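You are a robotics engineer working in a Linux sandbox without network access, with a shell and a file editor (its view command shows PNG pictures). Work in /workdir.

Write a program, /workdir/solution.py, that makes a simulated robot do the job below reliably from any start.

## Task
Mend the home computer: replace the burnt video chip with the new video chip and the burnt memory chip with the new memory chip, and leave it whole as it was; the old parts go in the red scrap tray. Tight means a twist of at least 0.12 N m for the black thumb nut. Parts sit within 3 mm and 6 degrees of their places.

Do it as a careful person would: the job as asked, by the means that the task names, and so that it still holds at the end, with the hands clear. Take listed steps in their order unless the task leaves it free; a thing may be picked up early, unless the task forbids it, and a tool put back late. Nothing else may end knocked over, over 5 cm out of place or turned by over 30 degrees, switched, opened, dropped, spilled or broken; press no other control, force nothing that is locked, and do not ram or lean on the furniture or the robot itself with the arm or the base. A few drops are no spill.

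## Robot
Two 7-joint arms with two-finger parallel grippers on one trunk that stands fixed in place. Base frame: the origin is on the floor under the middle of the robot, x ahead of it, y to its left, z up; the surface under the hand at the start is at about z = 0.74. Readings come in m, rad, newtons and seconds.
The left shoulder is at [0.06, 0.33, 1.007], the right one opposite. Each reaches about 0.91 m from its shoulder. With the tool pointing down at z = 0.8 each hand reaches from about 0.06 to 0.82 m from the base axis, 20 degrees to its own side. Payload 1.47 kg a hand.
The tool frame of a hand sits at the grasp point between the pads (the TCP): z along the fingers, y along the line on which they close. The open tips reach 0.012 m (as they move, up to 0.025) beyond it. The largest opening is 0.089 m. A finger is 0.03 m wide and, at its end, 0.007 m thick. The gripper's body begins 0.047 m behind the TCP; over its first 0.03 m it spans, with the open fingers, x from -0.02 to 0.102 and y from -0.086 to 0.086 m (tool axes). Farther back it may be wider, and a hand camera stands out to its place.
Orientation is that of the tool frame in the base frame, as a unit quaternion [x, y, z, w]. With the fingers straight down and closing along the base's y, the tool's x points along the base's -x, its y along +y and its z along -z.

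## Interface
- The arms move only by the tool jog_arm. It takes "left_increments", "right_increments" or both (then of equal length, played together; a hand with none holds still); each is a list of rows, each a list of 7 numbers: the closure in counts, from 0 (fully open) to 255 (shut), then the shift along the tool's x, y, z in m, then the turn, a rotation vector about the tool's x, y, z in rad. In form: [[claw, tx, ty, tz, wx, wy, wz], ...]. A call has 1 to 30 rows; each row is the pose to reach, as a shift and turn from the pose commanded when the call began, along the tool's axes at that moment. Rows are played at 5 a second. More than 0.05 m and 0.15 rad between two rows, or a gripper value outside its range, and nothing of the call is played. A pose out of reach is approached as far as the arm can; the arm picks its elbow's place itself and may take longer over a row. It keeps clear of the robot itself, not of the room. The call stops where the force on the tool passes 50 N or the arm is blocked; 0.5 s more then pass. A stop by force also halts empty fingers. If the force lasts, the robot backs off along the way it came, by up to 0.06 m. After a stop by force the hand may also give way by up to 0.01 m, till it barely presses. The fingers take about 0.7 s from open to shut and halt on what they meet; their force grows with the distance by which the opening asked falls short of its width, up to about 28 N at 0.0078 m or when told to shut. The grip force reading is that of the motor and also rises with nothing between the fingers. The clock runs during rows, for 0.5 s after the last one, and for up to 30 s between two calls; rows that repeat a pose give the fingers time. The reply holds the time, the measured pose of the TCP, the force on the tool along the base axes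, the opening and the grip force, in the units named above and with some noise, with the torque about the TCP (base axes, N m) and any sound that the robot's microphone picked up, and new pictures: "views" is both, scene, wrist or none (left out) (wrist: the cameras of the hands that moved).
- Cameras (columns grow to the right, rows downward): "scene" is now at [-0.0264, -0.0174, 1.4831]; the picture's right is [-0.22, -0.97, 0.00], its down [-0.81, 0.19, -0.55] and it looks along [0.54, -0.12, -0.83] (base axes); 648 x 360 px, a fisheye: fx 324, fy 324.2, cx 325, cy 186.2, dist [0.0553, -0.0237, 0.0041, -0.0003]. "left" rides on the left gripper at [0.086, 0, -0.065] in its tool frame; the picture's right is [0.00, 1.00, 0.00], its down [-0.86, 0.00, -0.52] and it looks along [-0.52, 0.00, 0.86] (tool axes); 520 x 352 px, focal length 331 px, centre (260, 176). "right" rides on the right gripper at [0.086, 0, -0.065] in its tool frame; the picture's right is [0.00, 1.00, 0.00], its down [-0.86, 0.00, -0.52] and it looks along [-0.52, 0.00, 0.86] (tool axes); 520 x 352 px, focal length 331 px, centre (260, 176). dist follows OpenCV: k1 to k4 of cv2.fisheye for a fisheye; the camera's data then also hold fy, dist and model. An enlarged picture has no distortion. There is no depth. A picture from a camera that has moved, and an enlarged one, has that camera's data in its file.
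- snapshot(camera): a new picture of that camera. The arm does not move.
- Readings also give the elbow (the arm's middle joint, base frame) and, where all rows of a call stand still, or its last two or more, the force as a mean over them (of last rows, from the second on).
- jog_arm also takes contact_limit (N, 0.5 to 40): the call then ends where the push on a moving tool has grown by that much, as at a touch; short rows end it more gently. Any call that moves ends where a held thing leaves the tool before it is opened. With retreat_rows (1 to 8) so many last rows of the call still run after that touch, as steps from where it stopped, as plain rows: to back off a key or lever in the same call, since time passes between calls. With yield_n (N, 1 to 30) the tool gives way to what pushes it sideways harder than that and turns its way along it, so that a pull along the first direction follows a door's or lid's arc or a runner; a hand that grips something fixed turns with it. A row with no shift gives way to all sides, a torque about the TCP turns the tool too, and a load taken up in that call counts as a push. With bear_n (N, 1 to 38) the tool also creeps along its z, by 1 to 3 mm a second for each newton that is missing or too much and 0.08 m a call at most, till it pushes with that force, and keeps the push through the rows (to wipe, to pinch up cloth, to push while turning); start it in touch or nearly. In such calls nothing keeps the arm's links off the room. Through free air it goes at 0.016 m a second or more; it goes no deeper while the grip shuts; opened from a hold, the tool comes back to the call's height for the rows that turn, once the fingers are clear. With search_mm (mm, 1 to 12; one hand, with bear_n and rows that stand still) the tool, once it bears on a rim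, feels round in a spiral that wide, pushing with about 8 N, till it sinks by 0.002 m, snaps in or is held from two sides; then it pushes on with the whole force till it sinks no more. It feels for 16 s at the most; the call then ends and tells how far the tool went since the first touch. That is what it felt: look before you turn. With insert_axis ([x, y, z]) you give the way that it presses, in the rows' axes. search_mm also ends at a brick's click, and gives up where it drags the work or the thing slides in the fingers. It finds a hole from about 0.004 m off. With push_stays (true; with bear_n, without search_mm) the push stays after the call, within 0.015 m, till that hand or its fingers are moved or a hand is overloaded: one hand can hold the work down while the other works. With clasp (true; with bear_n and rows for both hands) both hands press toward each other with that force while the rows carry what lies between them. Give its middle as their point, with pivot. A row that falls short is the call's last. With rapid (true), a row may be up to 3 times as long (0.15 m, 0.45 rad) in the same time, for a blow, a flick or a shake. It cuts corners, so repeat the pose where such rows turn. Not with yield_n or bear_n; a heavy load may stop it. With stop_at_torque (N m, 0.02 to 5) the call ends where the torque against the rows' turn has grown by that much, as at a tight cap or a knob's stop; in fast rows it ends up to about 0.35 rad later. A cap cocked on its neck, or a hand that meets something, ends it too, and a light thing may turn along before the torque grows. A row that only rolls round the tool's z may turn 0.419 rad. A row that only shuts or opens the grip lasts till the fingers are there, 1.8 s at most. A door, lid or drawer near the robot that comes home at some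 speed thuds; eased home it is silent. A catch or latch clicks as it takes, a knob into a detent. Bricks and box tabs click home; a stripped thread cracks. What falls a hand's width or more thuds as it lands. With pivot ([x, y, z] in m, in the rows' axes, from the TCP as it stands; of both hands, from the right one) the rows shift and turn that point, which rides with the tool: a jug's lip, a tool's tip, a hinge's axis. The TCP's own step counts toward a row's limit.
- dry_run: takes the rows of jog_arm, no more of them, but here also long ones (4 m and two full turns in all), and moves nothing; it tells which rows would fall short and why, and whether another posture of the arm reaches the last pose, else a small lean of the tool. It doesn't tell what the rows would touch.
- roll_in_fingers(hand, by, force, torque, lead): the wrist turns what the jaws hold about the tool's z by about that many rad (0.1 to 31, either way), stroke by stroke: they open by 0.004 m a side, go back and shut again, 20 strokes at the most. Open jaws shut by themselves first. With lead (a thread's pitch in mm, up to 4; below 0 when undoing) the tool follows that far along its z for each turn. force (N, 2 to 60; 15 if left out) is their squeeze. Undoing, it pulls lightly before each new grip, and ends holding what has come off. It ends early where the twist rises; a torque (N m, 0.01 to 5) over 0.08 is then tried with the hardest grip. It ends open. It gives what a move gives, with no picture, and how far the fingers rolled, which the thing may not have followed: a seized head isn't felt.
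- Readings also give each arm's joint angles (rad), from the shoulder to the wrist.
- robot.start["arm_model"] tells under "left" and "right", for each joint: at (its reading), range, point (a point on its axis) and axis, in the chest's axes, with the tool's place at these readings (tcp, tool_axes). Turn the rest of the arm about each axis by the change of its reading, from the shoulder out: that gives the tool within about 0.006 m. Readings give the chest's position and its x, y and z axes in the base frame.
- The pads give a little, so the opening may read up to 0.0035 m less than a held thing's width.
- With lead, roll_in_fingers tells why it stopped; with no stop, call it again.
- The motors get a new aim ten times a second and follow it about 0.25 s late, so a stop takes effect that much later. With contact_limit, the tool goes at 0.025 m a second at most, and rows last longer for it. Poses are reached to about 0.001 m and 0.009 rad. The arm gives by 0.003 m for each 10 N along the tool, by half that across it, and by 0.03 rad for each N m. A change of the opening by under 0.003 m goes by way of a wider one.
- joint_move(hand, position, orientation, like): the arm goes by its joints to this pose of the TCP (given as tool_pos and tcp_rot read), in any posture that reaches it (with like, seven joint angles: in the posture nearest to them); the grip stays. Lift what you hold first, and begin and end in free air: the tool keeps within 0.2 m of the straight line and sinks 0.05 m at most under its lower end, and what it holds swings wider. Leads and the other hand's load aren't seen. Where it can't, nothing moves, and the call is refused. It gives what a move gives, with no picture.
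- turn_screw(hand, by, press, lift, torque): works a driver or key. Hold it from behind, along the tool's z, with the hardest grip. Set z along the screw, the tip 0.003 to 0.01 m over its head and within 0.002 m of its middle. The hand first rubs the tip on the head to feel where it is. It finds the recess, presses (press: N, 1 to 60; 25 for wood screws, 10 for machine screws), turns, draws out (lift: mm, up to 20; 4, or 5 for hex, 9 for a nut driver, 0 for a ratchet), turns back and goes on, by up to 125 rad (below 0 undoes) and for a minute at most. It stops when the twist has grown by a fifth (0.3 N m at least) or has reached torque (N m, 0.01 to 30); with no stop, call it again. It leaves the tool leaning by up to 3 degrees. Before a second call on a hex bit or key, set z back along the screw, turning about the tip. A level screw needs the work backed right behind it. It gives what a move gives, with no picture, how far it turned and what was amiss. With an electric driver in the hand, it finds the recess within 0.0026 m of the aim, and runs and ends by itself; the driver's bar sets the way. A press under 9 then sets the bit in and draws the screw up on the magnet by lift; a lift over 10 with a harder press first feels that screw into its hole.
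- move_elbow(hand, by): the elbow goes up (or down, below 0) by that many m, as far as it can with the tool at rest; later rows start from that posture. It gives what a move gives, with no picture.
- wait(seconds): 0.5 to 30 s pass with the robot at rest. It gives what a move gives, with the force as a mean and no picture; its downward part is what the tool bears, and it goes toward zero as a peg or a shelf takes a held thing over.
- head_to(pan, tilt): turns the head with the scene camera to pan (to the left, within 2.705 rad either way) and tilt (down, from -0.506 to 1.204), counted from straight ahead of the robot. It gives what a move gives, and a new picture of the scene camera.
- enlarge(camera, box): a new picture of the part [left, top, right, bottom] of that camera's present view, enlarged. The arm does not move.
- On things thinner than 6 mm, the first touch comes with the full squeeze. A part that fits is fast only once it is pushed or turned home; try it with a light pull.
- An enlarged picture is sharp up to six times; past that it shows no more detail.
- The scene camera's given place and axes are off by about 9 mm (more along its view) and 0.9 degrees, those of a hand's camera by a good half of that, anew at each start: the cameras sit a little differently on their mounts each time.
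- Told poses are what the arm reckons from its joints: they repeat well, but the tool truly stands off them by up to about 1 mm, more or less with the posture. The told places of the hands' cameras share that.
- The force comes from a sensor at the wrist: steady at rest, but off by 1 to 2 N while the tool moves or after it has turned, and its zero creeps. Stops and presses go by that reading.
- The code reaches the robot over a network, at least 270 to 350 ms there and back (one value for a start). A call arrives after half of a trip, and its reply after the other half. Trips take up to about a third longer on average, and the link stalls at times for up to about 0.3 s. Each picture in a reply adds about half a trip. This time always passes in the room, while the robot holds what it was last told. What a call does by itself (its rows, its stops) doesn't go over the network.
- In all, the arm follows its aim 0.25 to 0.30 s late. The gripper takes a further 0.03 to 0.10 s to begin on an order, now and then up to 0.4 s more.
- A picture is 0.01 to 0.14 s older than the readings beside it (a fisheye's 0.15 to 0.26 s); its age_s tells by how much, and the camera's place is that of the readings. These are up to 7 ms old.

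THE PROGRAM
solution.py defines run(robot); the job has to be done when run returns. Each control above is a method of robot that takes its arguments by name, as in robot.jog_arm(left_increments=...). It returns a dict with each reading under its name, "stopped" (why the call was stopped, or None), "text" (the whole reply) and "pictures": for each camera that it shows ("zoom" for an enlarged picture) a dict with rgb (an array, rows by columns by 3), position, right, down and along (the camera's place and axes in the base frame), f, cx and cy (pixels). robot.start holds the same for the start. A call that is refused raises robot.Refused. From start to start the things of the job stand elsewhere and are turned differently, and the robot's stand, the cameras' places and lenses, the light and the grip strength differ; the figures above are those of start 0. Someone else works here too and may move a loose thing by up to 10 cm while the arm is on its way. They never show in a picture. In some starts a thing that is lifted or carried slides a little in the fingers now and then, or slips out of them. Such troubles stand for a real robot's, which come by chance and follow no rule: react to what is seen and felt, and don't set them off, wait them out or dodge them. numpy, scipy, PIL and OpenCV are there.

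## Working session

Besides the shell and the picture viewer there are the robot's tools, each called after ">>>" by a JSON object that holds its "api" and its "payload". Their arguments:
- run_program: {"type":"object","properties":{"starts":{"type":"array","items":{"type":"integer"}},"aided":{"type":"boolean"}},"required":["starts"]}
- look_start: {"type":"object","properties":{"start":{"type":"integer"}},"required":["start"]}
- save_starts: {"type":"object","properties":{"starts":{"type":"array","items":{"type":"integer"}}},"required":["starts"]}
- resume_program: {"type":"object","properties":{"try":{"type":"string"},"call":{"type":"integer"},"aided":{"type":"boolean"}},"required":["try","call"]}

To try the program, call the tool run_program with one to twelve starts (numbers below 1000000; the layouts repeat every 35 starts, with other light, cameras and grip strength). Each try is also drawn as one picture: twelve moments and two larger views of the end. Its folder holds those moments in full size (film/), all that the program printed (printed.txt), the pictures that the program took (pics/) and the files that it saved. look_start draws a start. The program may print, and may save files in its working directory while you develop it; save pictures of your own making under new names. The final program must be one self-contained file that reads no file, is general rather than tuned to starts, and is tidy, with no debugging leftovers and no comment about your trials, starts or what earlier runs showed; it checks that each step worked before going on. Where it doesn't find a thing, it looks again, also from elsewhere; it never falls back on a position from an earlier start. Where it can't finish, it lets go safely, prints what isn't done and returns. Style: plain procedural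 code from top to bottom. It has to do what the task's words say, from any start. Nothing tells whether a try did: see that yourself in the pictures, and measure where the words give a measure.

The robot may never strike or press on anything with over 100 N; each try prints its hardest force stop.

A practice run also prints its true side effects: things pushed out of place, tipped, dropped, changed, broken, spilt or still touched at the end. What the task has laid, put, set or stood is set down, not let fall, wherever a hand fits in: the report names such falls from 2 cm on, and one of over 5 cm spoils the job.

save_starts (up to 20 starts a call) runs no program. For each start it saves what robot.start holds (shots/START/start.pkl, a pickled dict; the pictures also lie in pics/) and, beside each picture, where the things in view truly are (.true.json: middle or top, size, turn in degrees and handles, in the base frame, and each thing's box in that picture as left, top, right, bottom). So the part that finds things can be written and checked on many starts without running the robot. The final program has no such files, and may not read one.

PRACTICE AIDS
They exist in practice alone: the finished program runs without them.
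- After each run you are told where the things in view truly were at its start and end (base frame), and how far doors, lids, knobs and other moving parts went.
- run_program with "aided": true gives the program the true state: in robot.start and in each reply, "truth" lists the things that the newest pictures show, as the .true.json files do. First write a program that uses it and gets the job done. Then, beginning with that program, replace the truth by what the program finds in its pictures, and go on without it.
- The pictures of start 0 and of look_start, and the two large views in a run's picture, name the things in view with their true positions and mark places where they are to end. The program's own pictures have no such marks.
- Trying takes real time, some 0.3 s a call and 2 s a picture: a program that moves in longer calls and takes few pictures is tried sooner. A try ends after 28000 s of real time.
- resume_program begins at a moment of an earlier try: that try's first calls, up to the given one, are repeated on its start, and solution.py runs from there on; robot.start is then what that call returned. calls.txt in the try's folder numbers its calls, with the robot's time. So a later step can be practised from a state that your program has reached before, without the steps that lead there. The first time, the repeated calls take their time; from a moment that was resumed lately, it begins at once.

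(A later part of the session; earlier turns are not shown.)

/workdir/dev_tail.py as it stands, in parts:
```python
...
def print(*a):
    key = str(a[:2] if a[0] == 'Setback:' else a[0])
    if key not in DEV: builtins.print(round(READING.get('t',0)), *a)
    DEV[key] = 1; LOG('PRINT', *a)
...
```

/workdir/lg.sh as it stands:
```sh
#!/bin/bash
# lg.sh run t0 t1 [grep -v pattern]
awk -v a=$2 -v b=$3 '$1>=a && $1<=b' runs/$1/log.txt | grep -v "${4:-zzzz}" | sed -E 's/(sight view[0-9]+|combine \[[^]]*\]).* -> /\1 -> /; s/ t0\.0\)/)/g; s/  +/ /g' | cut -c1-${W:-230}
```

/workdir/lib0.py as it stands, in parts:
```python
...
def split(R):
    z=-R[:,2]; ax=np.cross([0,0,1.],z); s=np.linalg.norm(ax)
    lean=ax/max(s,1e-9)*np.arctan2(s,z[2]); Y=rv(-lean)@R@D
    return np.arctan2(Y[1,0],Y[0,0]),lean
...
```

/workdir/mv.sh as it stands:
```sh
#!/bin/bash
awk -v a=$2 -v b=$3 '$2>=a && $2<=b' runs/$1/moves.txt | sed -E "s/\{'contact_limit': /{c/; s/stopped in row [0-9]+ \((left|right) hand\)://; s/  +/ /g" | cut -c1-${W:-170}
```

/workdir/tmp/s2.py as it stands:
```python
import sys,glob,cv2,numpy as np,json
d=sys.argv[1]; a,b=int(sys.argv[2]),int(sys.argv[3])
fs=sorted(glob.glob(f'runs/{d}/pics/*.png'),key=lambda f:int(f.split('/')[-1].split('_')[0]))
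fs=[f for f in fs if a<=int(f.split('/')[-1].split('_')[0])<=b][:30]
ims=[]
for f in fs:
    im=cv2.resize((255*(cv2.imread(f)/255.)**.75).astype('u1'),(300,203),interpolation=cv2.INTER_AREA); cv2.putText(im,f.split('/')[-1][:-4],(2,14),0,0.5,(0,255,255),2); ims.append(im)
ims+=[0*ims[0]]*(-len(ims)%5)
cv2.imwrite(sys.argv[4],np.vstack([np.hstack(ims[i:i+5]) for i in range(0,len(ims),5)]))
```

```bash
cd /workdir && W=230 ./lg.sh 040_start264 0 160; ./mv.sh 040_start264 25 165 | cut -c1-170
```

```text
 0.0 > get_bearings 
 7.0 joint_move right [1.775, -0.567, -1.977, 1.63, -0.543, 1.306, -1.681] [0.152, 0.377, -0.733, 1.651, 0.265, 1.215, -2.215]
 13.1 > calibrate left
 27.3 sight view5 -> (610.2 -81.3 742.2 y-89.6 t0.3) sup 0.95 like 0.84 
 27.3 sight view5 -> (610.1 -81.3 742.3 y-89.6 t0.3) sup 0.94 like 0.69 
 37.8 sight view6 -> (610.7 -78.8 742.3 y-89.6 t0.2) sup 0.96 like 0.75 
 37.8 sight view6 -> (610.7 -78.8 742.3 y-89.6 t0.3) sup 0.96 like 0.70 
 43.7 sight view7 -> (610.4 -81.4 742.0 y-89.6 t0.2) sup 0.99 like 0.82 
 43.7 sight view7 -> (610.4 -81.5 742.0 y-89.6 t0.2) sup 0.98 like 0.74 
 49.8 sight view8 -> (612.9 -86.1 741.9 y-89.6 t0.2) sup 0.97 like 0.85 
 49.8 sight view8 -> (612.9 -86.0 741.8 y-89.6 t0.4) sup 0.96 like 0.70 
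 56.0 sight view9 -> (618.1 -84.9 742.2 y-89.6 t0.4) sup 0.98 like 0.90 
 56.0 sight view9 -> (618.1 -84.8 742.2 y-89.6 t0.3) sup 0.94 like 0.69 
 56.0 combine [view5 view6 view7 view8] -> (614.7 -82.1 740.0 y-90.1) 0.94/0.69 0.96/0.70 0.99/0.74 0.95/0.70 0.94/0.68 
 56.0 calibrate left -> (614.7 -82.1 740.0 y-90.1) [-4.3 -1.4 0.8 1.8 -2. 7.8 4.5] bias [ 0. 0. -0.3] T[[615 -82 777] y-90.0 t0 z[0.752, 0.801]] 
 56.0 > calibrate right
 68.9 sight view10 -> (611.3 -85.0 737.6 y-89.8 t0.5) sup 0.96 like 0.92 
 68.9 sight view10 -> (611.4 -84.9 737.7 y-89.8 t0.4) sup 0.95 like 0.67 
 79.5 sight view11 -> (614.6 -86.6 735.7 y-89.8 t0.6) sup 0.97 like 0.87 
 79.5 sight view11 -> (614.6 -86.7 735.6 y-89.8 t0.6) sup 0.97 like 0.80 
 84.0 sight view12 -> (611.5 -85.1 735.8 y-89.8 t0.6) sup 0.98 like 0.92 
 84.0 sight view12 -> (611.5 -85.0 735.9 y-89.8 t0.5) sup 0.97 like 0.72 
 89.8 sight view13 -> (611.5 -77.5 735.8 y-89.8 t0.6) sup 0.97 like 0.92 
 89.8 sight view13 -> (611.4 -77.4 735.7 y-89.8 t0.8) sup 0.96 like 0.60 cpu2.1
 97.5 sight view14 -> (619.1 -75.4 735.9 y-89.8 t0.9) sup 0.97 like 0.84 cpu1.5
 97.5 sight view14 -> (619.0 -75.4 735.9 y-89.8 t0.9) sup 0.97 like 0.66 
 97.5 combine [view10 view11 view12 view13] -> (616.4 -81.2 740.0 y-90.1) 0.94/0.68 0.97/0.79 0.96/0.71 0.96/0.60 0.96/0.66 
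 97.5 calibrate right -> (616.4 -81.2 740.0 y-90.1) [ 3.3 -0.2 -5.6 3.7 6.1 9.5 -0.6] bias [ 0. 0. -1.9] T[[615 -82 777] y-90.0 t0 z[0.752, 0.801]] 
 97.5 candidates [view3 view4] scrap tray False -> [(797.1 -184.6 740.0 y-87.5) (791.1 -128.6 740.0 y-75.0) (811.1 -240.6 740.0 y-67.5) (755.1 -216.6 740.0 y-147.5)] cpu5.8
 97.5 candidates [view3 view4] chip pad False -> [(796.9 -40.8 740.0 y-87.5) (788.9 -76.8 740.0 y-12.5) (761.1 -48.6 740.0 y-60.0) (777.1 -10.6 740.0 y-147.5)] cpu4.0
 97.5 candidates [view3 view4] new video chip False -> [(862.1 -1.6 740.0 y97.5)] cpu2.8
 97.5 candidates [view3 view4] new memory chip False -> [(687.7 48.2 740.0 y2.5) (724.5 51.7 740.0 y-172.5)] cpu4.1
 97.5 get_bearings -> None scrap tray(797.1 -184.6 740.0 y-87.5) chip pad(796.9 -40.8 740.0 y-87.5) new video chip(862.1 -1.6 740.0 y97.5) new memory chip(687.7 48.2 740.0 y2.5){'left': array([ 1.8, 0.8, -0.3]), 'right': array([ 0
 97.5 >>> take_off far left nut call 45 real 137
 97.5 plan_proper_grip far left nut -> [right (664.5 -19.3 811.0 y89.9 t-0.0) 0.0200 0.0300] 
 128.3 PRINT Setback: the fingers met something on their way to the far left nut
 128.3 >>> take_off far left nut call 50 real 163
 132.6 sight view15 -> (664.1 -18.5 783.4 y-89.1 t0.5) sup 0.79 like 0.57 
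 132.6 examine far left nut (664.5 -19.3 783.0 y89.9) True -> (664.2 -18.8 783.0 y89.5) T[[663 -20 791] y-90.0 t0 z[0.783, 0.799]] T[[ 663 -144 791] y-90.0 t0 z[0.783, 0.799]] T[[ 567 -144 791] y-90.0 t0 z[0.783, 0.799]] 
 132.6 plan_proper_grip far left nut -> [right (664.5 -19.3 811.0 y89.9 t-0.0) 0.0200 0.0300] 
 141.8 PRINT Setback: the fingers met something on their way to the far left nut
 141.8 >>> take_off far left nut call 59 real 179
 145.9 sight view16 -> (663.8 -18.7 783.8 y-91.8 t0.9) sup 0.79 like 0.57 
 145.9 examine far left nut (664.5 -19.3 783.0 y89.9) True -> (663.9 -19.4 783.0 y88.3) T[[663 -20 791] y-90.0 t0 z[0.783, 0.799]] T[[ 663 -144 791] y-90.0 t0 z[0.783, 0.799]] T[[ 567 -144 791] y-90.0 t0 z[0.783, 0.799]] 
 145.9 plan_proper_grip far left nut -> [right (664.5 -19.3 811.0 y89.9 t-0.0) 0.0200 0.0300] 
 155.0 PRINT Setback: the fingers met something on their way to the far left nut
 155.0 >>> take_off far left nut call 68 real 196
 159.4 sight view17 -> (664.1 -18.3 783.7 y-90.1 t0.5) sup 0.82 like 0.55 
 159.4 examine far left nut (664.5 -19.3 783.0 y89.9) True -> (664.0 -18.9 783.0 y88.4) T[[663 -20 791] y-90.0 t0 z[0.783, 0.799]] T[[ 663 -144 791] y-90.0 t0 z[0.783, 0.799]] T[[ 567 -144 791] y-90.0 t0 z[0.783, 0.799]] 
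 159.4 plan_proper_grip far left nut -> [right (664.5 -19.3 811.0 y89.9 t-0.0) 0.0200 0.0300] 
9 25.9 l 15 0 (628.0 -82.4 869.8 y-89.8 t-0.2) F [-0.6, -0.1, 0.1] Mz 0.0 op 0.0888 0.0 j 0.8 1.0 -0.4 0.8 0.4 1.4 -1.1 
12 30.9 l 2 255 (609.3 -33.4 837.4 y-90.0 t-0.3) F [-0.2, 0.2, -0.4] Mz 0.0 op 0.0 22.5 j 0.9 0.8 -0.5 1.3 0.4 1.1 -1.2 
13 33.3 l 1 255 {c4} (609.6 -34.0 807.6 y-90.0 t0.0) F [0.0, -0.4, 0.8] Mz 0.0 op 0.0 22.2 j 0.9 0.9 -0.5 1.3 0.4 1.1 -1.2 TOUCH
14 34.6 l 1 255 (609.4 -33.5 836.2 y-90.2 t-0.2) F [0.1, 0.0, 0.1] Mz 0.0 op 0.0 22.7 j 0.9 0.8 -0.5 1.3 0.4 1.1 -1.2 
15 36.4 l 4 0 (575.0 -116.5 840.7 y-120.0 t-0.1) F [0.2, 0.0, 0.7] Mz 0.0 op 0.0888 0.0 j 0.9 0.9 -0.3 1.1 0.3 1.2 -1.5 
18 42.3 l 4 0 (639.7 -46.6 840.0 y-89.8 t-0.1) F [-0.3, 0.3, 0.2] Mz 0.0 op 0.0888 0.1 j 0.8 1.0 -0.4 1.0 0.4 1.2 -1.2 
21 48.4 l 10 0 (590.2 -51.3 860.6 y-14.9 t-0.3) F [0.0, -0.4, 0.1] Mz 0.0 op 0.0888 0.0 j 1.1 0.8 -0.7 1.3 0.5 1.2 0.1 
24 54.7 l 10 0 (589.5 -91.7 850.4 y59.9 t-0.1) F [-0.3, -0.2, 0.1] Mz 0.0 op 0.0888 0.1 j 1.1 1.0 -0.8 1.1 0.7 1.3 1.4 
27 64.2 l 19 0 (561.1 578.6 969.4 y-90.2 t-0.3) F [0.3, -0.4, 0.4] Mz 0.0 op 0.0888 0.0 j 0.2 0.4 -0.8 1.6 0.3 1.2 -2.3 
28 67.5 r 12 0 (619.8 -83.6 870.8 y89.4 t-0.2) F [-1.6, 0.7, -1.2] Mz 0.03 op 0.0888 0.1 j 0.7 0.6 -0.4 1.5 0.3 1.1 -1.3 
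31 71.9 r 2 255 (615.8 -133.5 837.9 y89.6 t-0.3) F [-1.3, 1.3, -1.5] Mz 0.03 op 0.0 22.9 j 0.7 0.6 -0.4 1.7 0.3 0.9 -1.4 
32 74.3 r 1 255 {c4} (615.9 -133.3 809.2 y89.6 t-0.3) F [0.1, -0.2, 0.4] Mz 0.0 op 0.0 22.3 j 0.7 0.6 -0.4 1.7 0.3 0.9 -1.4 TOUCH
33 76.3 r 1 255 (615.4 -134.5 836.6 y89.6 t-0.2) F [-0.1, 0.4, 0.1] Mz 0.0 op 0.0 23.4 j 0.7 0.6 -0.4 1.7 0.3 0.9 -1.4 
34 78.1 r 4 0 (581.8 -51.0 839.0 y119.5 t-0.1) F [0.4, 0.1, 0.4] Mz 0.0 op 0.0888 0.1 j 0.7 0.6 -0.3 1.7 0.2 0.9 -1.7 
37 82.6 r 4 0 (645.8 -121.6 839.2 y89.6 t-0.3) F [-0.4, 0.3, -0.2] Mz 0.0 op 0.0888 0.2 j 0.6 0.7 -0.4 1.5 0.3 1.0 -1.4 
40 88.4 r 10 0 (595.3 -116.8 859.2 y14.4 t-0.2) F [-0.4, 0.3, -0.3] Mz 0.0 op 0.0888 0.1 j 0.9 0.6 -0.7 1.7 0.4 1.0 -0.1 
43 96.0 r 10 0 (596.5 -76.7 849.0 y-60.5 t-0.3) F [-0.3, 0.2, 0.0] Mz 0.01 op 0.0888 0.1 j 1.1 0.7 -0.9 1.6 0.6 1.1 1.1 
46 122.5 r 19 169 (669.6 -21.8 837.2 y89.4 t-0.2) F [0.0, 0.1, -0.1] Mz 0.0 op 0.0297 0.2 j 0.7 0.9 -0.3 1.1 0.3 1.2 -1.2 
47 123.7 r 1 169 (669.5 -21.7 830.6 y89.1 t-0.2) F [0.0, -0.1, -0.1] Mz 0.01 op 0.0297 0.1 j 0.7 0.9 -0.3 1.1 0.3 1.2 -1.2 
48 125.5 r 1 169 {c5} (669.7 -21.5 823.0 y89.1 t-0.3) F [-0.1, 0.0, 0.9] Mz 0.01 op 0.0297 0.4 j 0.6 0.9 -0.3 1.1 0.3 1.2 -1.2 TOUCH
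49 126.8 r 1 169 {c5} (669.8 -21.6 823.1 y89.1 t-0.3) F [-0.7, -0.4, 0.6] Mz 0.0 op 0.0297 0.5 j 0.6 0.9 -0.3 1.1 0.3 1.2 -1.2 TOUCH
50 128.3 r 1 169 {c7} (670.0 -21.5 823.2 y89.1 t-0.3) F [-0.1, 0.2, 1.4] Mz 0.0 op 0.0297 0.6 j 0.6 0.9 -0.3 1.1 0.3 1.2 -1.2 TOUCH
51 129.5 r 1 169 (669.2 -22.3 834.7 y89.1 t-0.3) F [0.0, 0.0, 0.2] Mz -0.01 op 0.0297 0.1 j 0.6 0.9 -0.3 1.1 0.3 1.2 -1.2 
52 131.2 r 1 0 (669.7 -21.6 854.0 y89.5 t-0.2) F [0.0, 0.2, 0.3] Mz 0.0 op 0.0888 0.0 j 0.6 0.9 -0.3 1.1 0.3 1.2 -1.2 
55 136.2 r 1 169 (669.9 -21.5 835.2 y89.5 t0.0) F [-0.1, 0.1, -0.4] Mz -0.02 op 0.0297 0.0 j 0.6 0.9 -0.3 1.1 0.3 1.2 -1.2 
56 137.3 r 1 169 (669.6 -21.8 830.4 y89.5 t-0.2) F [-0.1, 0.4, 0.4] Mz 0.0 op 0.03 0.1 j 0.6 0.9 -0.3 1.1 0.3 1.2 -1.2 
57 138.9 r 1 169 {c5} (670.2 -21.3 823.3 y89.6 t-0.1) F [-0.6, -0.5, 0.9] Mz 0.01 op 0.03 0.4 j 0.6 0.9 -0.3 1.1 0.3 1.2 -1.2 TOUCH
58 140.3 r 1 169 {c5} (670.2 -21.3 823.3 y89.5 t-0.1) F [-0.5, 0.0, 0.8] Mz 0.0 op 0.03 0.6 j 0.6 0.9 -0.3 1.1 0.3 1.2 -1.2 TOUCH
59 141.8 r 1 169 {c7} (670.3 -21.4 823.4 y89.5 t-0.1) F [-0.3, -0.3, 0.7] Mz 0.01 op 0.03 0.0 j 0.6 0.9 -0.3 1.1 0.2 1.2 -1.2 TOUCH
60 143.2 r 1 169 (669.4 -21.5 835.2 y89.5 t0.0) F [0.1, 0.3, -0.4] Mz 0.0 op 0.03 0.1 j 0.6 0.9 -0.3 1.1 0.2 1.2 -1.2 
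61 144.5 r 1 0 (669.9 -22.1 853.7 y89.5 t-0.1) F [0.1, 0.1, 0.4] Mz 0.0 op 0.0888 0.0 j 0.6 0.9 -0.3 1.0 0.2 1.2 -1.2 
64 149.3 r 1 169 (670.0 -21.5 835.1 y89.5 t-0.2) F [0.1, 0.3, 0.0] Mz -0.01 op 0.0297 0.1 j 0.6 0.9 -0.3 1.1 0.2 1.2 -1.2 
65 150.4 r 1 169 (669.9 -21.5 830.9 y89.5 t-0.2) F [0.3, 0.5, 0.1] Mz 0.0 op 0.0297 0.2 j 0.6 0.9 -0.3 1.1 0.2 1.2 -1.2 
66 152.2 r 1 169 {c5} (670.0 -21.6 823.5 y89.5 t-0.3) F [-0.3, -0.1, 0.9] Mz 0.01 op 0.03 0.3 j 0.6 0.9 -0.3 1.1 0.2 1.2 -1.2 TOUCH
67 153.6 r 1 169 {c5} (670.1 -21.6 823.5 y89.5 t-0.3) F [-0.2, -0.2, 0.7] Mz 0.0 op 0.03 0.3 j 0.6 0.9 -0.3 1.1 0.2 1.2 -1.2 TOUCH
68 155.0 r 1 169 {c7} (670.0 -21.6 823.5 y89.5 t-0.3) F [0.2, 0.6, 1.3] Mz 0.0 op 0.03 0.2 j 0.6 0.9 -0.3 1.1 0.2 1.2 -1.2 TOUCH
69 156.4 r 1 169 (669.3 -22.1 835.2 y89.5 t-0.2) F [-0.5, 0.1, -0.1] Mz 0.0 op 0.0297 0.0 j 0.6 0.9 -0.3 1.1 0.2 1.2 -1.2 
70 158.1 r 1 0 (669.6 -21.6 854.1 y89.5 t-0.2) F [-0.3, 0.2, 0.4] Mz 0.0 op 0.0888 0.2 j 0.6 0.9 -0.3 1.1 0.2 1.2 -1.2 
73 163.1 r 1 169 (669.9 -21.5 835.2 y89.5 t-0.3) F [0.0, -0.1, 0.3] Mz -0.01 op 0.0297 0.0 j 0.6 0.9 -0.3 1.1 0.2 1.2 -1.2 
74 164.3 r 1 169 (669.5 -21.7 830.8 y89.5 t-0.2) F [-0.1, 0.3, 0.3] Mz 0.0 op 0.0297 0.1 j 0.6 0.9 -0.3 1.1 0.2 1.2 -1.2 
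```

```bash
cd /workdir && cat > tmp/q.py <<'E'
import glob,re,numpy as np
E=[]
for d in sorted(glob.glob('runs/03[01457]*/moves.txt')):
    L=[l for l in open(d)]
    pos=lambda l:np.array(re.search(r'\((\S+) (\S+) (\S+) y',l).groups(),float)
    for i,l in enumerate(L[:-6]):
        if '{c5}' in l and l.split()[4]!='255' and '{' not in L[i-1]:
            j=next((k for k in range(i+1,i+6) if L[k].split()[4]=='255'),None)
            if j: E.append(np.linalg.norm((pos(L[i-1])-pos(L[j-1]))[:2]))
E=np.array(E); print(len(E),np.percentile(E,[50,75,90,95,99,100]))
E
python3 tmp/q.py; ls runs/039_start258/pics/*.png | wc -l; ls runs/039_start258/pics/*scene.png; awk '$4!="jog_arm" && $4!="wait"{printf "%s:%s:%s ", $1,$2,substr($4,1,4)}' runs/039_start258/calls.txt
```

```text
113
runs/039_start258/pics/000_scene.png
runs/039_start258/pics/005_scene.png
runs/039_start258/pics/190_scene.png
runs/039_start258/pics/401_scene.png
runs/039_start258/pics/547_scene.png
3:9.2:join 4:10.7:head 6:12.4:enla 7:12.9:enla 8:13.4:enla 11:25.6:snap 17:35.9:snap 20:41.9:snap 23:50.1:snap 26:56.1:snap 30:70.2:snap 36:80.2:snap 39:84.3:snap 42:89.8:snap 45:95.5:snap 157:414.2:head 159:416.0:enla 160:416.4:enla 161:416.9:enla 179:447.1:enla 182:452.2:enla 196:471.2:enla 201:478.3:enla 212:492.9:enla 217:499.7:enla 223:510.9:enla 228:517.6:enla 233:523.5:enla 238:530.7:enla 243:539.1:enla 257:559.8:enla 270:579.4:enla 273:583.2:enla 276:589.2:enla 289:615.7:enla 296:625.9:enla 324:670.5:enla 329:677.6:enla 339:697.4:enla 344:704.2:enla 350:715.0:enla 355:721.3:enla 358:729.0:head 360:730.7:enla 361:731.2:enla 362:731.7:enla 366:744.3:enla 371:751.7:enla 375:759.5:enla 378:765.8:enla 381:773.0:enla 384:778.7:enla 387:783.0:enla 391:798.9:enla 396:806.6:enla 399:816.0:join 403:822.4:enla 408:831.2:enla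 413:839.1:enla 434:874.3:enla 439:881.0:enla 453:900.5:enla 465:915.6:enla 468:919.3:enla 482:940.3:enla 493:953.5:enla 496:961.5:enla 499:975.5:head 501:977.2:enla 502:977.7:enla 503:978.2:enla 507:988.7:enla 512:998.9:enla 517:1009.6:enla 520:1017.5:enla 524:1026.7:snap 527:1042.2:enla 530:1050.8:enla 533:1059.3:snap 536:1074.9:enla 539:1083.6:enla 542:1092.0:snap 545:1106.9:enla 548:1114.5:enla 551:1122.3:snap 554:1138.2:enla 557:1145.6:enla 560:1153.7:snap 563:1169.4:enla 566:1176.8:enla 571:1189.2:snap 574:1204.8:enla 577:1214.0:enla 580:1217.8:enla 583:1226.3:snap 586:1241.1:enla 589:1249.2:enla 603:1270.9:enla 626:1296.7:enla 645:1320.3:enla 651:1330.7:enla 663:1348.2:enla 671:1358.4:enla 675:1364.3:enla 687:1382.7:enla 726:1474.2:enla 730:1480.7:enla 740:1494.9:enla 777:1587.0:enla 781:1592.0:enla 793:1607.5:enla 829:1695.1:enla Traceback (most recent call last):
  File "/workdir/tmp/q.py", line 10, in <module>
    E=np.array(E); print(len(E),np.percentile(E,[50,75,90,95,99,100]))
                                ~~~~~~~~~~~~~^^^^^^^^^^^^^^^^^^^^^^^^
    return _quantile_unchecked(
        a, q, axis, out, overwrite_input, method, keepdims, weights)
    return _ureduce(a,
                    func=_quantile_ureduce_func,
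    ...<5 lines>...
                    overwrite_input=overwrite_input,
                    method=method)
    r = func(a, **kwargs)
    result = _quantile(arr,
                       quantiles=q,
    ...<2 lines>...
                       out=out,
                       weights=wgt)
    slices_having_nans = np.isnan(arr[-1, ...])
                                  ~~~^^^^^^^^^
IndexError: index -1 is out of bounds for axis 0 with size 0
```

```bash
cd /workdir && sed -n 20,23p runs/040_start264/moves.txt; cat mv.sh; python3 tmp/s2.py 039_start258 370 450 tmp/a.png; python3 tmp/s2.py 039_start258 535 650 tmp/b.png
```

```text
46 122.5 r 19 169  (669.6 -21.8 837.2 y89.4 t-0.2) F [0.0, 0.1, -0.1] Mz 0.0 op 0.0297 0.2 j 0.7 0.9 -0.3 1.1 0.3 1.2 -1.2 
47 123.7 r 1 169  (669.5 -21.7 830.6 y89.1 t-0.2) F [0.0, -0.1, -0.1] Mz 0.01 op 0.0297 0.1 j 0.7 0.9 -0.3 1.1 0.3 1.2 -1.2 
48 125.5 r 1 169 {'contact_limit': 5} (669.7 -21.5 823.0 y89.1 t-0.3) F [-0.1, 0.0, 0.9] Mz 0.01 op 0.0297 0.4 j 0.6 0.9 -0.3 1.1 0.3 1.2 -1.2 stopped in row 1 (right hand): TOUCH
49 126.8 r 1 169 {'contact_limit': 5} (669.8 -21.6 823.1 y89.1 t-0.3) F [-0.7, -0.4, 0.6] Mz 0.0 op 0.0297 0.5 j 0.6 0.9 -0.3 1.1 0.3 1.2 -1.2 stopped in row 1 (right hand): TOUCH
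#!/bin/bash
awk -v a=$2 -v b=$3 '$2>=a && $2<=b' runs/$1/moves.txt | sed -E "s/\{'contact_limit': /{c/; s/stopped in row [0-9]+ \((left|right) hand\)://; s/  +/ /g" | cut -c1-${W:-170}
```

View /workdir/tmp/a.png

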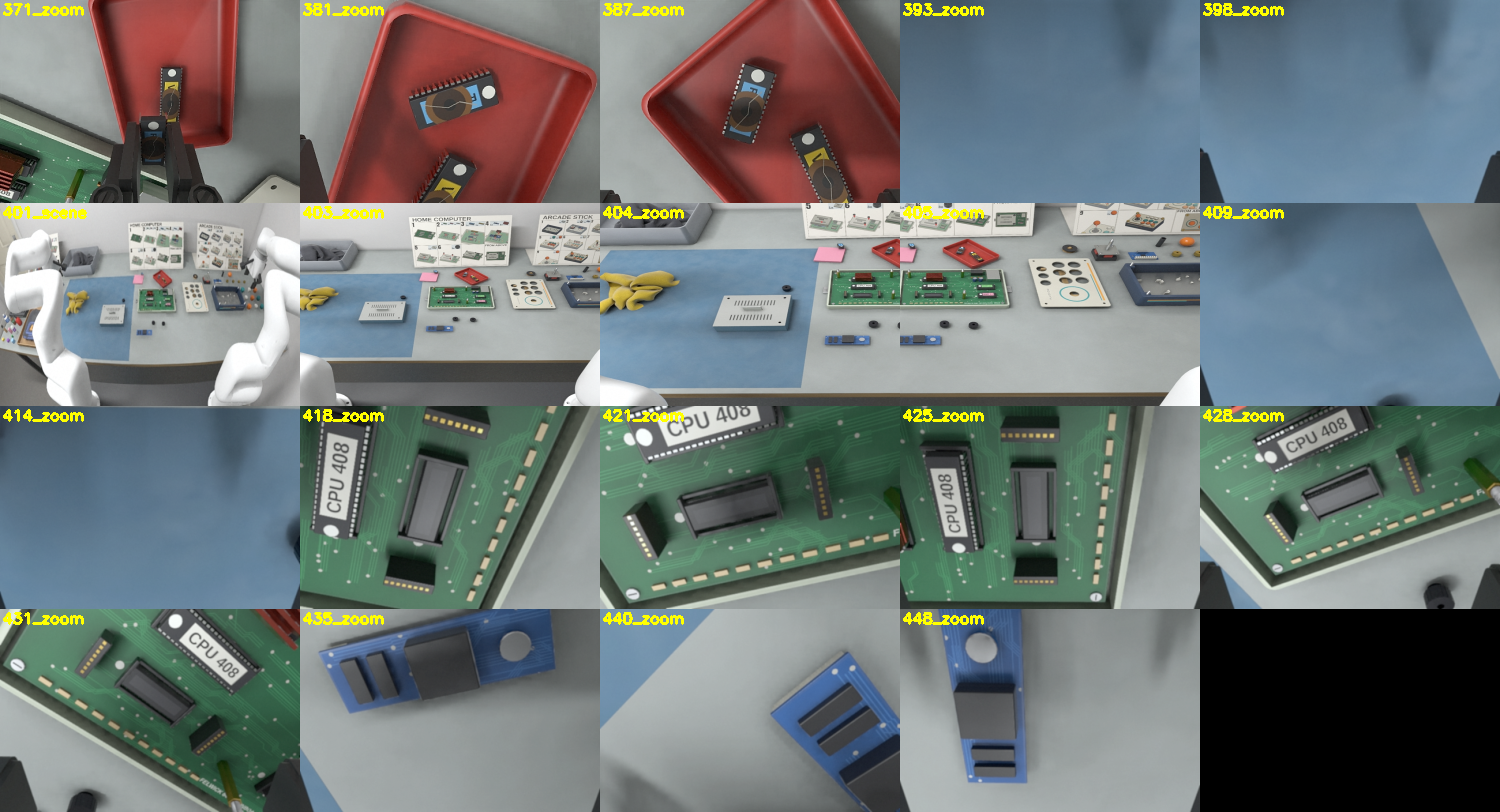

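View /workdir/tmp/b.png

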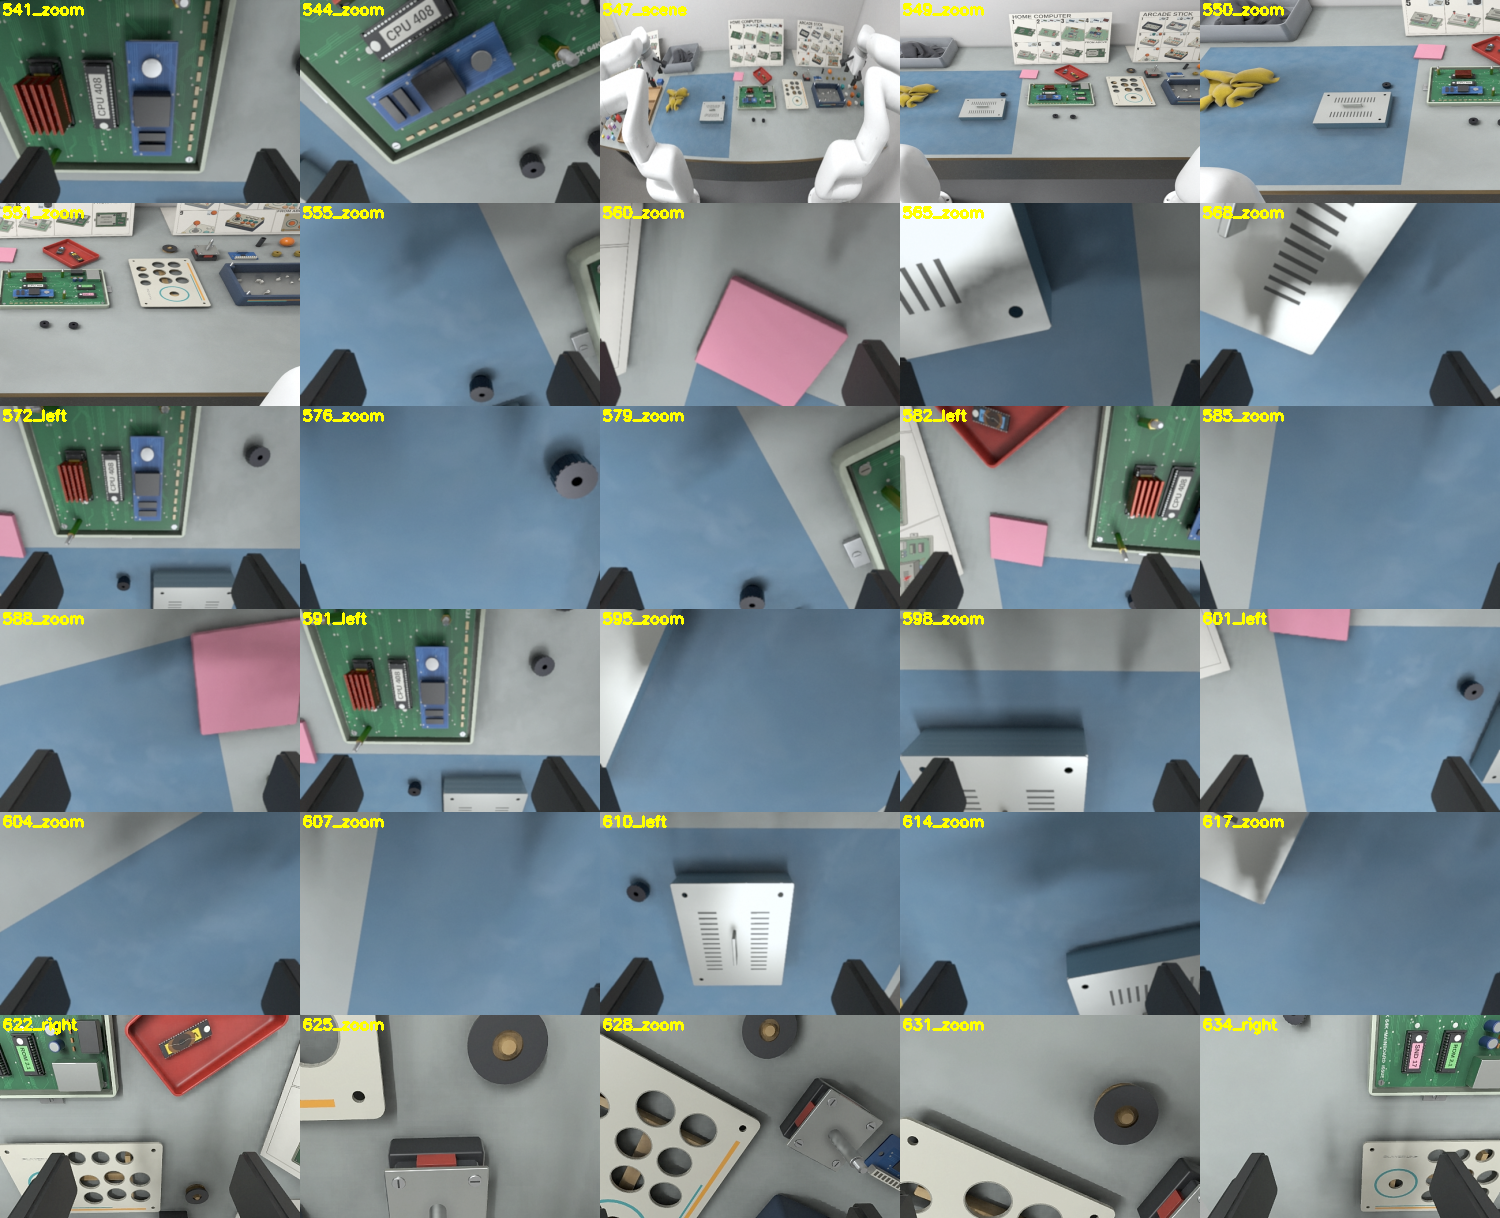

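```bash
cd /workdir && sed -i "s/'{c5}' in l/\"limit': 5}\" in l/" tmp/q.py && python3 tmp/q.py; sed -n 1,265p src/c_vision.py
```

```text
1199 [0.9        1.4177403  2.01047234 2.37065392 3.40847041 5.07740091]


# ---------------------------------------------------------------- seeing

LENS = {}        # per camera: its shift, its turn and its focal error
FIRST_VIEW = {}  # per hand: the picture of the start
LENS_DOUBT = (0.005, 0.005, 0.005, 0.01, 0.01, 0.01, 0.01)
# How far a pose may be off: along and about the thing's own axes.
FREE = (0.01, 0.01, 0.01, 0.3, 0.3, 0.1)
FLAT = (0.01, 0.01, 1e-5, 1e-5, 1e-5, 0.1)
GRIPPED = (0.0005, 0.0003, 0.003, 0.003, 0.03, 0.003)
SLID_DOWN = (1e-5, 0.0003, 0.003, 0.003, 0.003, 0.003)
TONE_MIX = np.array([[0.33, 0.34, 0.33], [0.9, -0.9, 0.0], [0.35, 0.35, -0.7]], np.float32).T
RIM_WEIGHT = 0.1
BEYOND_DOUBT = 0.83  # the quality of a fit that ends a search


def view_from(picture, camera):
    """A picture made ready for measuring; a hand's picture knows where its fingers are."""
    told = np.eye(4)
    told[:3] = np.column_stack([picture[key] for key in ("right", "down", "along", "position")])
    view = {"camera": camera, "told": moved(told, BIAS[camera]), "f": picture["f"],
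            "centre": np.array([picture["cx"], picture["cy"]]) - 0.5,
            "rgb": cv2.GaussianBlur(picture["rgb"].astype(np.float32), (0, 0), 0.7),
            "clear": np.ones(picture["rgb"].shape[:2], np.uint8)}
    if camera in SIDE:
        view["tool"] = tool_of(camera)
        view["told"][:3, 3] = placed(view["tool"], CAMERA_MOUNT)
        for block in finger_blocks(READING[camera + "_opening"]):
            hull = cv2.convexHull(project(view, placed(view["tool"], block)).astype(np.int32))
            cv2.fillConvexPoly(view["clear"], hull, 0)
    return view


def eye_of(view, lens=None):
    """The camera's pose, corrected by lens: its shift, its turn and its focal error."""
    lens = LENS[view["camera"]] if lens is None else lens
    return view["told"] @ frame(lens[:3], lens[3:6])


def project(view, points, lens=None):
    lens = LENS[view["camera"]] if lens is None else lens
    eye = eye_of(view, lens)
    local = (points - eye[:3, 3]) @ eye[:3, :3]
    depth = np.maximum(local[..., 2:], 0.005)
    return view["centre"] + view["f"] * (1 + lens[6]) * local[..., :2] / depth


def sample(image, pixels, smooth=True):
    """The image's values at an array (rows by columns by 2) of pixels; 0 outside it."""
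    return cv2.remap(image, pixels.astype(np.float32), None,
                     cv2.INTER_LINEAR if smooth else cv2.INTER_NEAREST)


def pixels_per_metre(view, pose):
    return view["f"] / np.linalg.norm(pose[:3, 3] - view["told"][:3, 3])


def far_to_near(view, shapes, pose):
    """The shapes in the order in which they cover one another.

    Seen from the side or from below, a thing is known by the outline of its solid bodies.
    """
    eye = between(pose, eye_of(view))[:3, 3] - UP * shapes[-1][0][:, 2].max()
    if eye[2] < 0.3 * np.linalg.norm(eye):
        shapes = [(points, colour, tint or ANY_TINT if np.ptp(points[:, 2]) else tint)
                  for points, colour, tint in shapes if colour]
    return shapes if eye[2] > 0 else shapes[::-1]


def paint(outlines, size):
    """An image holding, per pixel, the number (from 1) of the topmost outline."""
    image = np.zeros(size, np.uint8)
    for number, corners in enumerate(outlines, 1):
        hull = cv2.convexHull(np.round(np.clip(corners, -9000, 9000) * 16).astype(np.int32))
        cv2.fillConvexPoly(image, hull, number, shift=4)
    return image


def tones(rgb):
    """Brightness and two colour differences, on a scale on which light and shade only add."""
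    return np.log(np.asarray(rgb, np.float32) + 25) @ TONE_MIX


def map_points(reach, cell):
    """The points of a square map, counted from its middle."""
    steps = np.arange(-round(reach / cell), round(reach / cell) + 1) * cell
    return np.dstack([*np.meshgrid(steps, steps), np.zeros((len(steps),) * 2)])


def from_above(view, plane, reach, cell):
    """The picture redrawn as a map of the x-y plane of a frame, and where it is valid."""
    pixels = project(view, placed(plane, map_points(reach, cell)))
    blur = max(0.4 * cell * pixels_per_metre(view, plane), 0.3)
    ground = sample(cv2.GaussianBlur(view["rgb"], (0, 0), blur), pixels)
    inner = cv2.erode(view["clear"], np.ones((3, 3)), borderValue=0)
    valid = sample(inner, pixels, smooth=False) > 0
    ground[~valid] = np.median(ground[valid], axis=0) if valid.any() else BACKGROUND
    return tones(ground), valid


def cast(view, points, plane):
    """Where the points appear on the map of that plane."""
    inward = np.linalg.inv(plane)
    eye = placed(inward, eye_of(view)[:3, 3])
    rays = placed(inward, points) - eye
    return eye[:2] - rays[:, :2] * eye[2] / rays[:, 2:]


def template(view, shapes, pose, middle, cell):
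    """How the thing would look on the map round middle, and how much each tone there counts.

    Of the rim round the thing only the brightness counts, for it may lie on any colour.
    """
    shapes = far_to_near(view, shapes, pose)
    outlines = [cast(view, placed(pose, points), frame(middle)) / cell for points, _, _ in shapes]
    half = np.minimum(np.abs(np.vstack(outlines)).max(axis=0).astype(int) + 3, 150)
    size = 2 * half + 1
    numbers = paint([3 * (corners + half) + 1 for corners in outlines], 3 * size[::-1])
    colours = np.array([(*(colour or BACKGROUND), colour is not None)
                        for colour in [None] + [shape[1] for shape in shapes]], np.float32)
    image = cv2.resize(colours[numbers], tuple(size), interpolation=cv2.INTER_AREA)
    cover = image[..., 3] ** 2
    rim = RIM_WEIGHT * cv2.dilate(cover, np.ones((5, 5)))
    return tones(cv2.GaussianBlur(image[..., :3], (0, 0), 0.6)), np.dstack([np.maximum(cover, rim), cover, cover])


def correlation(ground, image, weights):
    """How well a weighted template agrees with every place of a map, from -1 to 1."""
    area = weights[..., 0].sum()
    image[..., 0] -= (weights * image)[..., 0].sum() / area
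    overlap = sum(cv2.filter2D(ground[..., c], -1, (weights * image)[..., c]) for c in range(3))
    energy = (cv2.filter2D(ground[..., 0] ** 2, -1, weights[..., 0])
              - cv2.filter2D(ground[..., 0], -1, weights[..., 0]) ** 2 / area
              + cv2.filter2D((ground[..., 1:] ** 2).sum(axis=2), -1, weights[..., 1]))
    return 2 * overlap / (energy + (weights * image ** 2).sum())


def match(view, shapes, pose, reach, turns, fineness=1, count=1):
    """The best level shifts (within reach) and turns of pose, as (score, pose), best first."""
    span, middle = span_of(shapes), middle_of(shapes, pose)
    cell = min(span / 24, 2 * MM) / fineness
    ground, _ = from_above(view, frame(middle), reach + 0.7 * span, cell)
    poses = [swung(pose, middle, turn) for turn in turns]
    scores = np.array([correlation(ground, *template(view, shapes, p, middle, cell)) for p in poses])
    shifts = map_points(reach + 0.7 * span, cell)
    best = np.where(abs(shifts).max(axis=2) <= reach, scores.max(axis=0), -1)
    found = []
    while len(found) < count and best.max() > -1:
        row, column = np.unravel_index(best.argmax(), best.shape)
        shift = shifts[row, column]
        found.append((best[row, column], moved(poses[scores[:, row, column].argmax()], shift)))
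        best[np.linalg.norm(shifts - shift, axis=2) < 0.4 * span] = -1
    return found


def spot(view, shapes, pose, reach, sweep, count):
    """Match coarsely, then finely round each of the best places; sweep is the widest turn."""
    turns = np.arange(-sweep, min(sweep + DEG, np.pi - DEG), (15 if span_of(shapes) < 0.17 else 5) * DEG)
    fine = np.unique(np.arange(-3, 4) * min(sweep, 2.5 * DEG))
    return [match(view, shapes, rough, 4 * MM, fine, 2)[0]
            for _, rough in match(view, shapes, pose, reach, turns, 1, count)]


def trace(view, shapes, pose, reach):
    """Look for the thing's visible edges within reach of where pose puts them.

    Gives points of the thing, their outward directions in the picture, the pixels at
    which an edge was found and how strong it was.
    """
    shapes = far_to_near(view, shapes, pose)
    outlines = [project(view, placed(pose, points)) for points, _, _ in shapes]
    numbers = paint(outlines, view["clear"].shape)
    rows = [np.zeros((1, 9))]
    for number, ((points, _, tint), corners) in enumerate(zip(shapes, outlines), 1):
        ring = cv2.convexHull(corners.astype(np.float32), returnPoints=False)[:, 0]
        if tint is None or len(ring) < 3:
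            continue
        ring = np.append(ring, ring[0])
        sides = np.diff(corners[ring], axis=0)
        lengths = np.linalg.norm(sides, axis=1) + 1e-9
        ends = np.append(0, np.cumsum(lengths))
        along = np.arange(1.0, ends[-1], max(2.5, ends[-1] / 150))
        side = np.searchsorted(ends, along) - 1
        spots = np.column_stack([np.interp(along, ends, points[ring, c]) for c in range(3)])
        outward = sides[side, ::-1] * [1, -1] / lengths[side, None]
        rows.append(np.column_stack([spots, outward, np.tile([*tint, number], (len(along), 1))]))
    rows = np.vstack(rows)
    pixels = project(view, placed(pose, rows[:, :3]))
    around = pixels[:, None] + rows[:, None, 3:5] * np.array([-2, 0, 2])[:, None]
    seen = ((sample(numbers, around, smooth=False).max(axis=1) <= rows[:, 8]) & (rows[:, 8] > 0)
            & sample(cv2.erode(view["clear"], np.ones((5, 5)), borderValue=0), around, False).all(axis=1))
    steps = np.arange(-1, 1.01, 0.05) * max(reach * pixels_per_metre(view, pose), 2.5)
    line = pixels[:, None] + rows[:, None, 3:5] * steps[:, None]
    line = np.clip(line, 1, np.array(numbers.shape[::-1]) - 2)
    nudge = 0.75 * rows[:, None, 3:5]
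    drop = sample(view["rgb"], line - nudge) - sample(view["rgb"], line + nudge)
    drop = np.where(rows[:, 5:8].any(axis=1)[:, None], np.maximum((drop * rows[:, None, 5:8]).sum(axis=2), 0),
                    np.linalg.norm(drop @ TONE_MIX, axis=2))
    peak = (drop * (1 - 0.5 * (steps / steps[-1]) ** 2)).argmax(axis=1)
    strength = drop[np.arange(len(drop)), peak]
    near = np.maximum(drop - 0.5 * strength[:, None], 0) * (abs(steps - steps[peak, None]) < 2.5)
    offset = (near @ steps) / (near.sum(axis=1) + 1e-9)
    edges = pixels + rows[:, 3:5] * offset[:, None]
    return {"view": view, "points": rows[seen, :3], "outward": rows[seen, 3:5],
            "edges": edges[seen], "strength": strength[seen]}


def misfit(marks, pose, lens=None):
    """How many pixels each traced edge lies off the thing at pose."""
    pixels = project(marks["view"], placed(pose, marks["points"]), lens)
    return ((pixels - marks["edges"]) * marks["outward"]).sum(axis=1)


def solve(traces, pose, prior, doubt, camera=None, slack=1.0):
    """The pose that fits the traced edges, given how far it may be from the prior.

    doubt holds that for the shifts along and turns about the thing's own axes. With a
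    camera, its lens correction is fitted as well. slack is the pixel scale of outliers.
    """
    change = between(prior, pose)
    values, scale = np.append(change[:3, 3], turn_of(change)), np.array(doubt)
    if camera:
        values, scale = np.append(values, LENS[camera]), np.append(scale, LENS_DOUBT)

    def errors(v):
        trial = prior @ frame(v[:3], v[3:6])
        return np.concatenate([misfit(marks, trial, v[6:] if camera else None) for marks in traces])

    trust = np.concatenate([np.clip((marks["strength"] - 2) / 10, 0, 1)
                            * min(1, 100 / (len(marks["strength"]) + 1)) for marks in traces])
    for _ in range(4):
        now = errors(values)
        slope = np.column_stack([errors(values + 1e-4 * step) - now for step in np.diag(scale)]) * 1e4
        weighted = slope.T * trust / (1 + (now / slack) ** 2)
        step = np.linalg.solve(weighted @ slope + np.eye(len(scale)), weighted @ now + values / scale)
        values = values - step * scale
    if camera:
        LENS[camera] = values[6:]
    return prior @ frame(values[:3], values[3:6])


def refine(views, shapes, prior, doubt, camera=None, reaches=(3, 2, 1.5, 1, 0.7)):
    """Draw a nearly right pose onto the edges in the views."""
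    pose = prior
    for reach in reaches:
        traces = [trace(view, shapes, pose, reach * MM) for view in views]
        slack = max(0.6, 0.3 * reach * MM * pixels_per_metre(views[0], pose))
        pose = solve(traces, pose, prior, doubt, camera, slack)
    return pose


def support(view, shapes, pose):
    """The share of the thing's edges that the picture bears out."""
    marks = trace(view, shapes, pose, 1.2 * MM)
    close = abs(misfit(marks, pose)) < max(1.0, 0.4 * MM * pixels_per_metre(view, pose))
    return (close & (marks["strength"] > 5)).sum() / max(len(close), 15)


def likeness(view, shapes, pose):
    """How well the thing's colours at pose agree with the picture, from -1 to 1.

    Brightness is taken relative to its neighbourhood, so that glare and shadows matter little.
    """
    middle = middle_of(shapes, pose)
```

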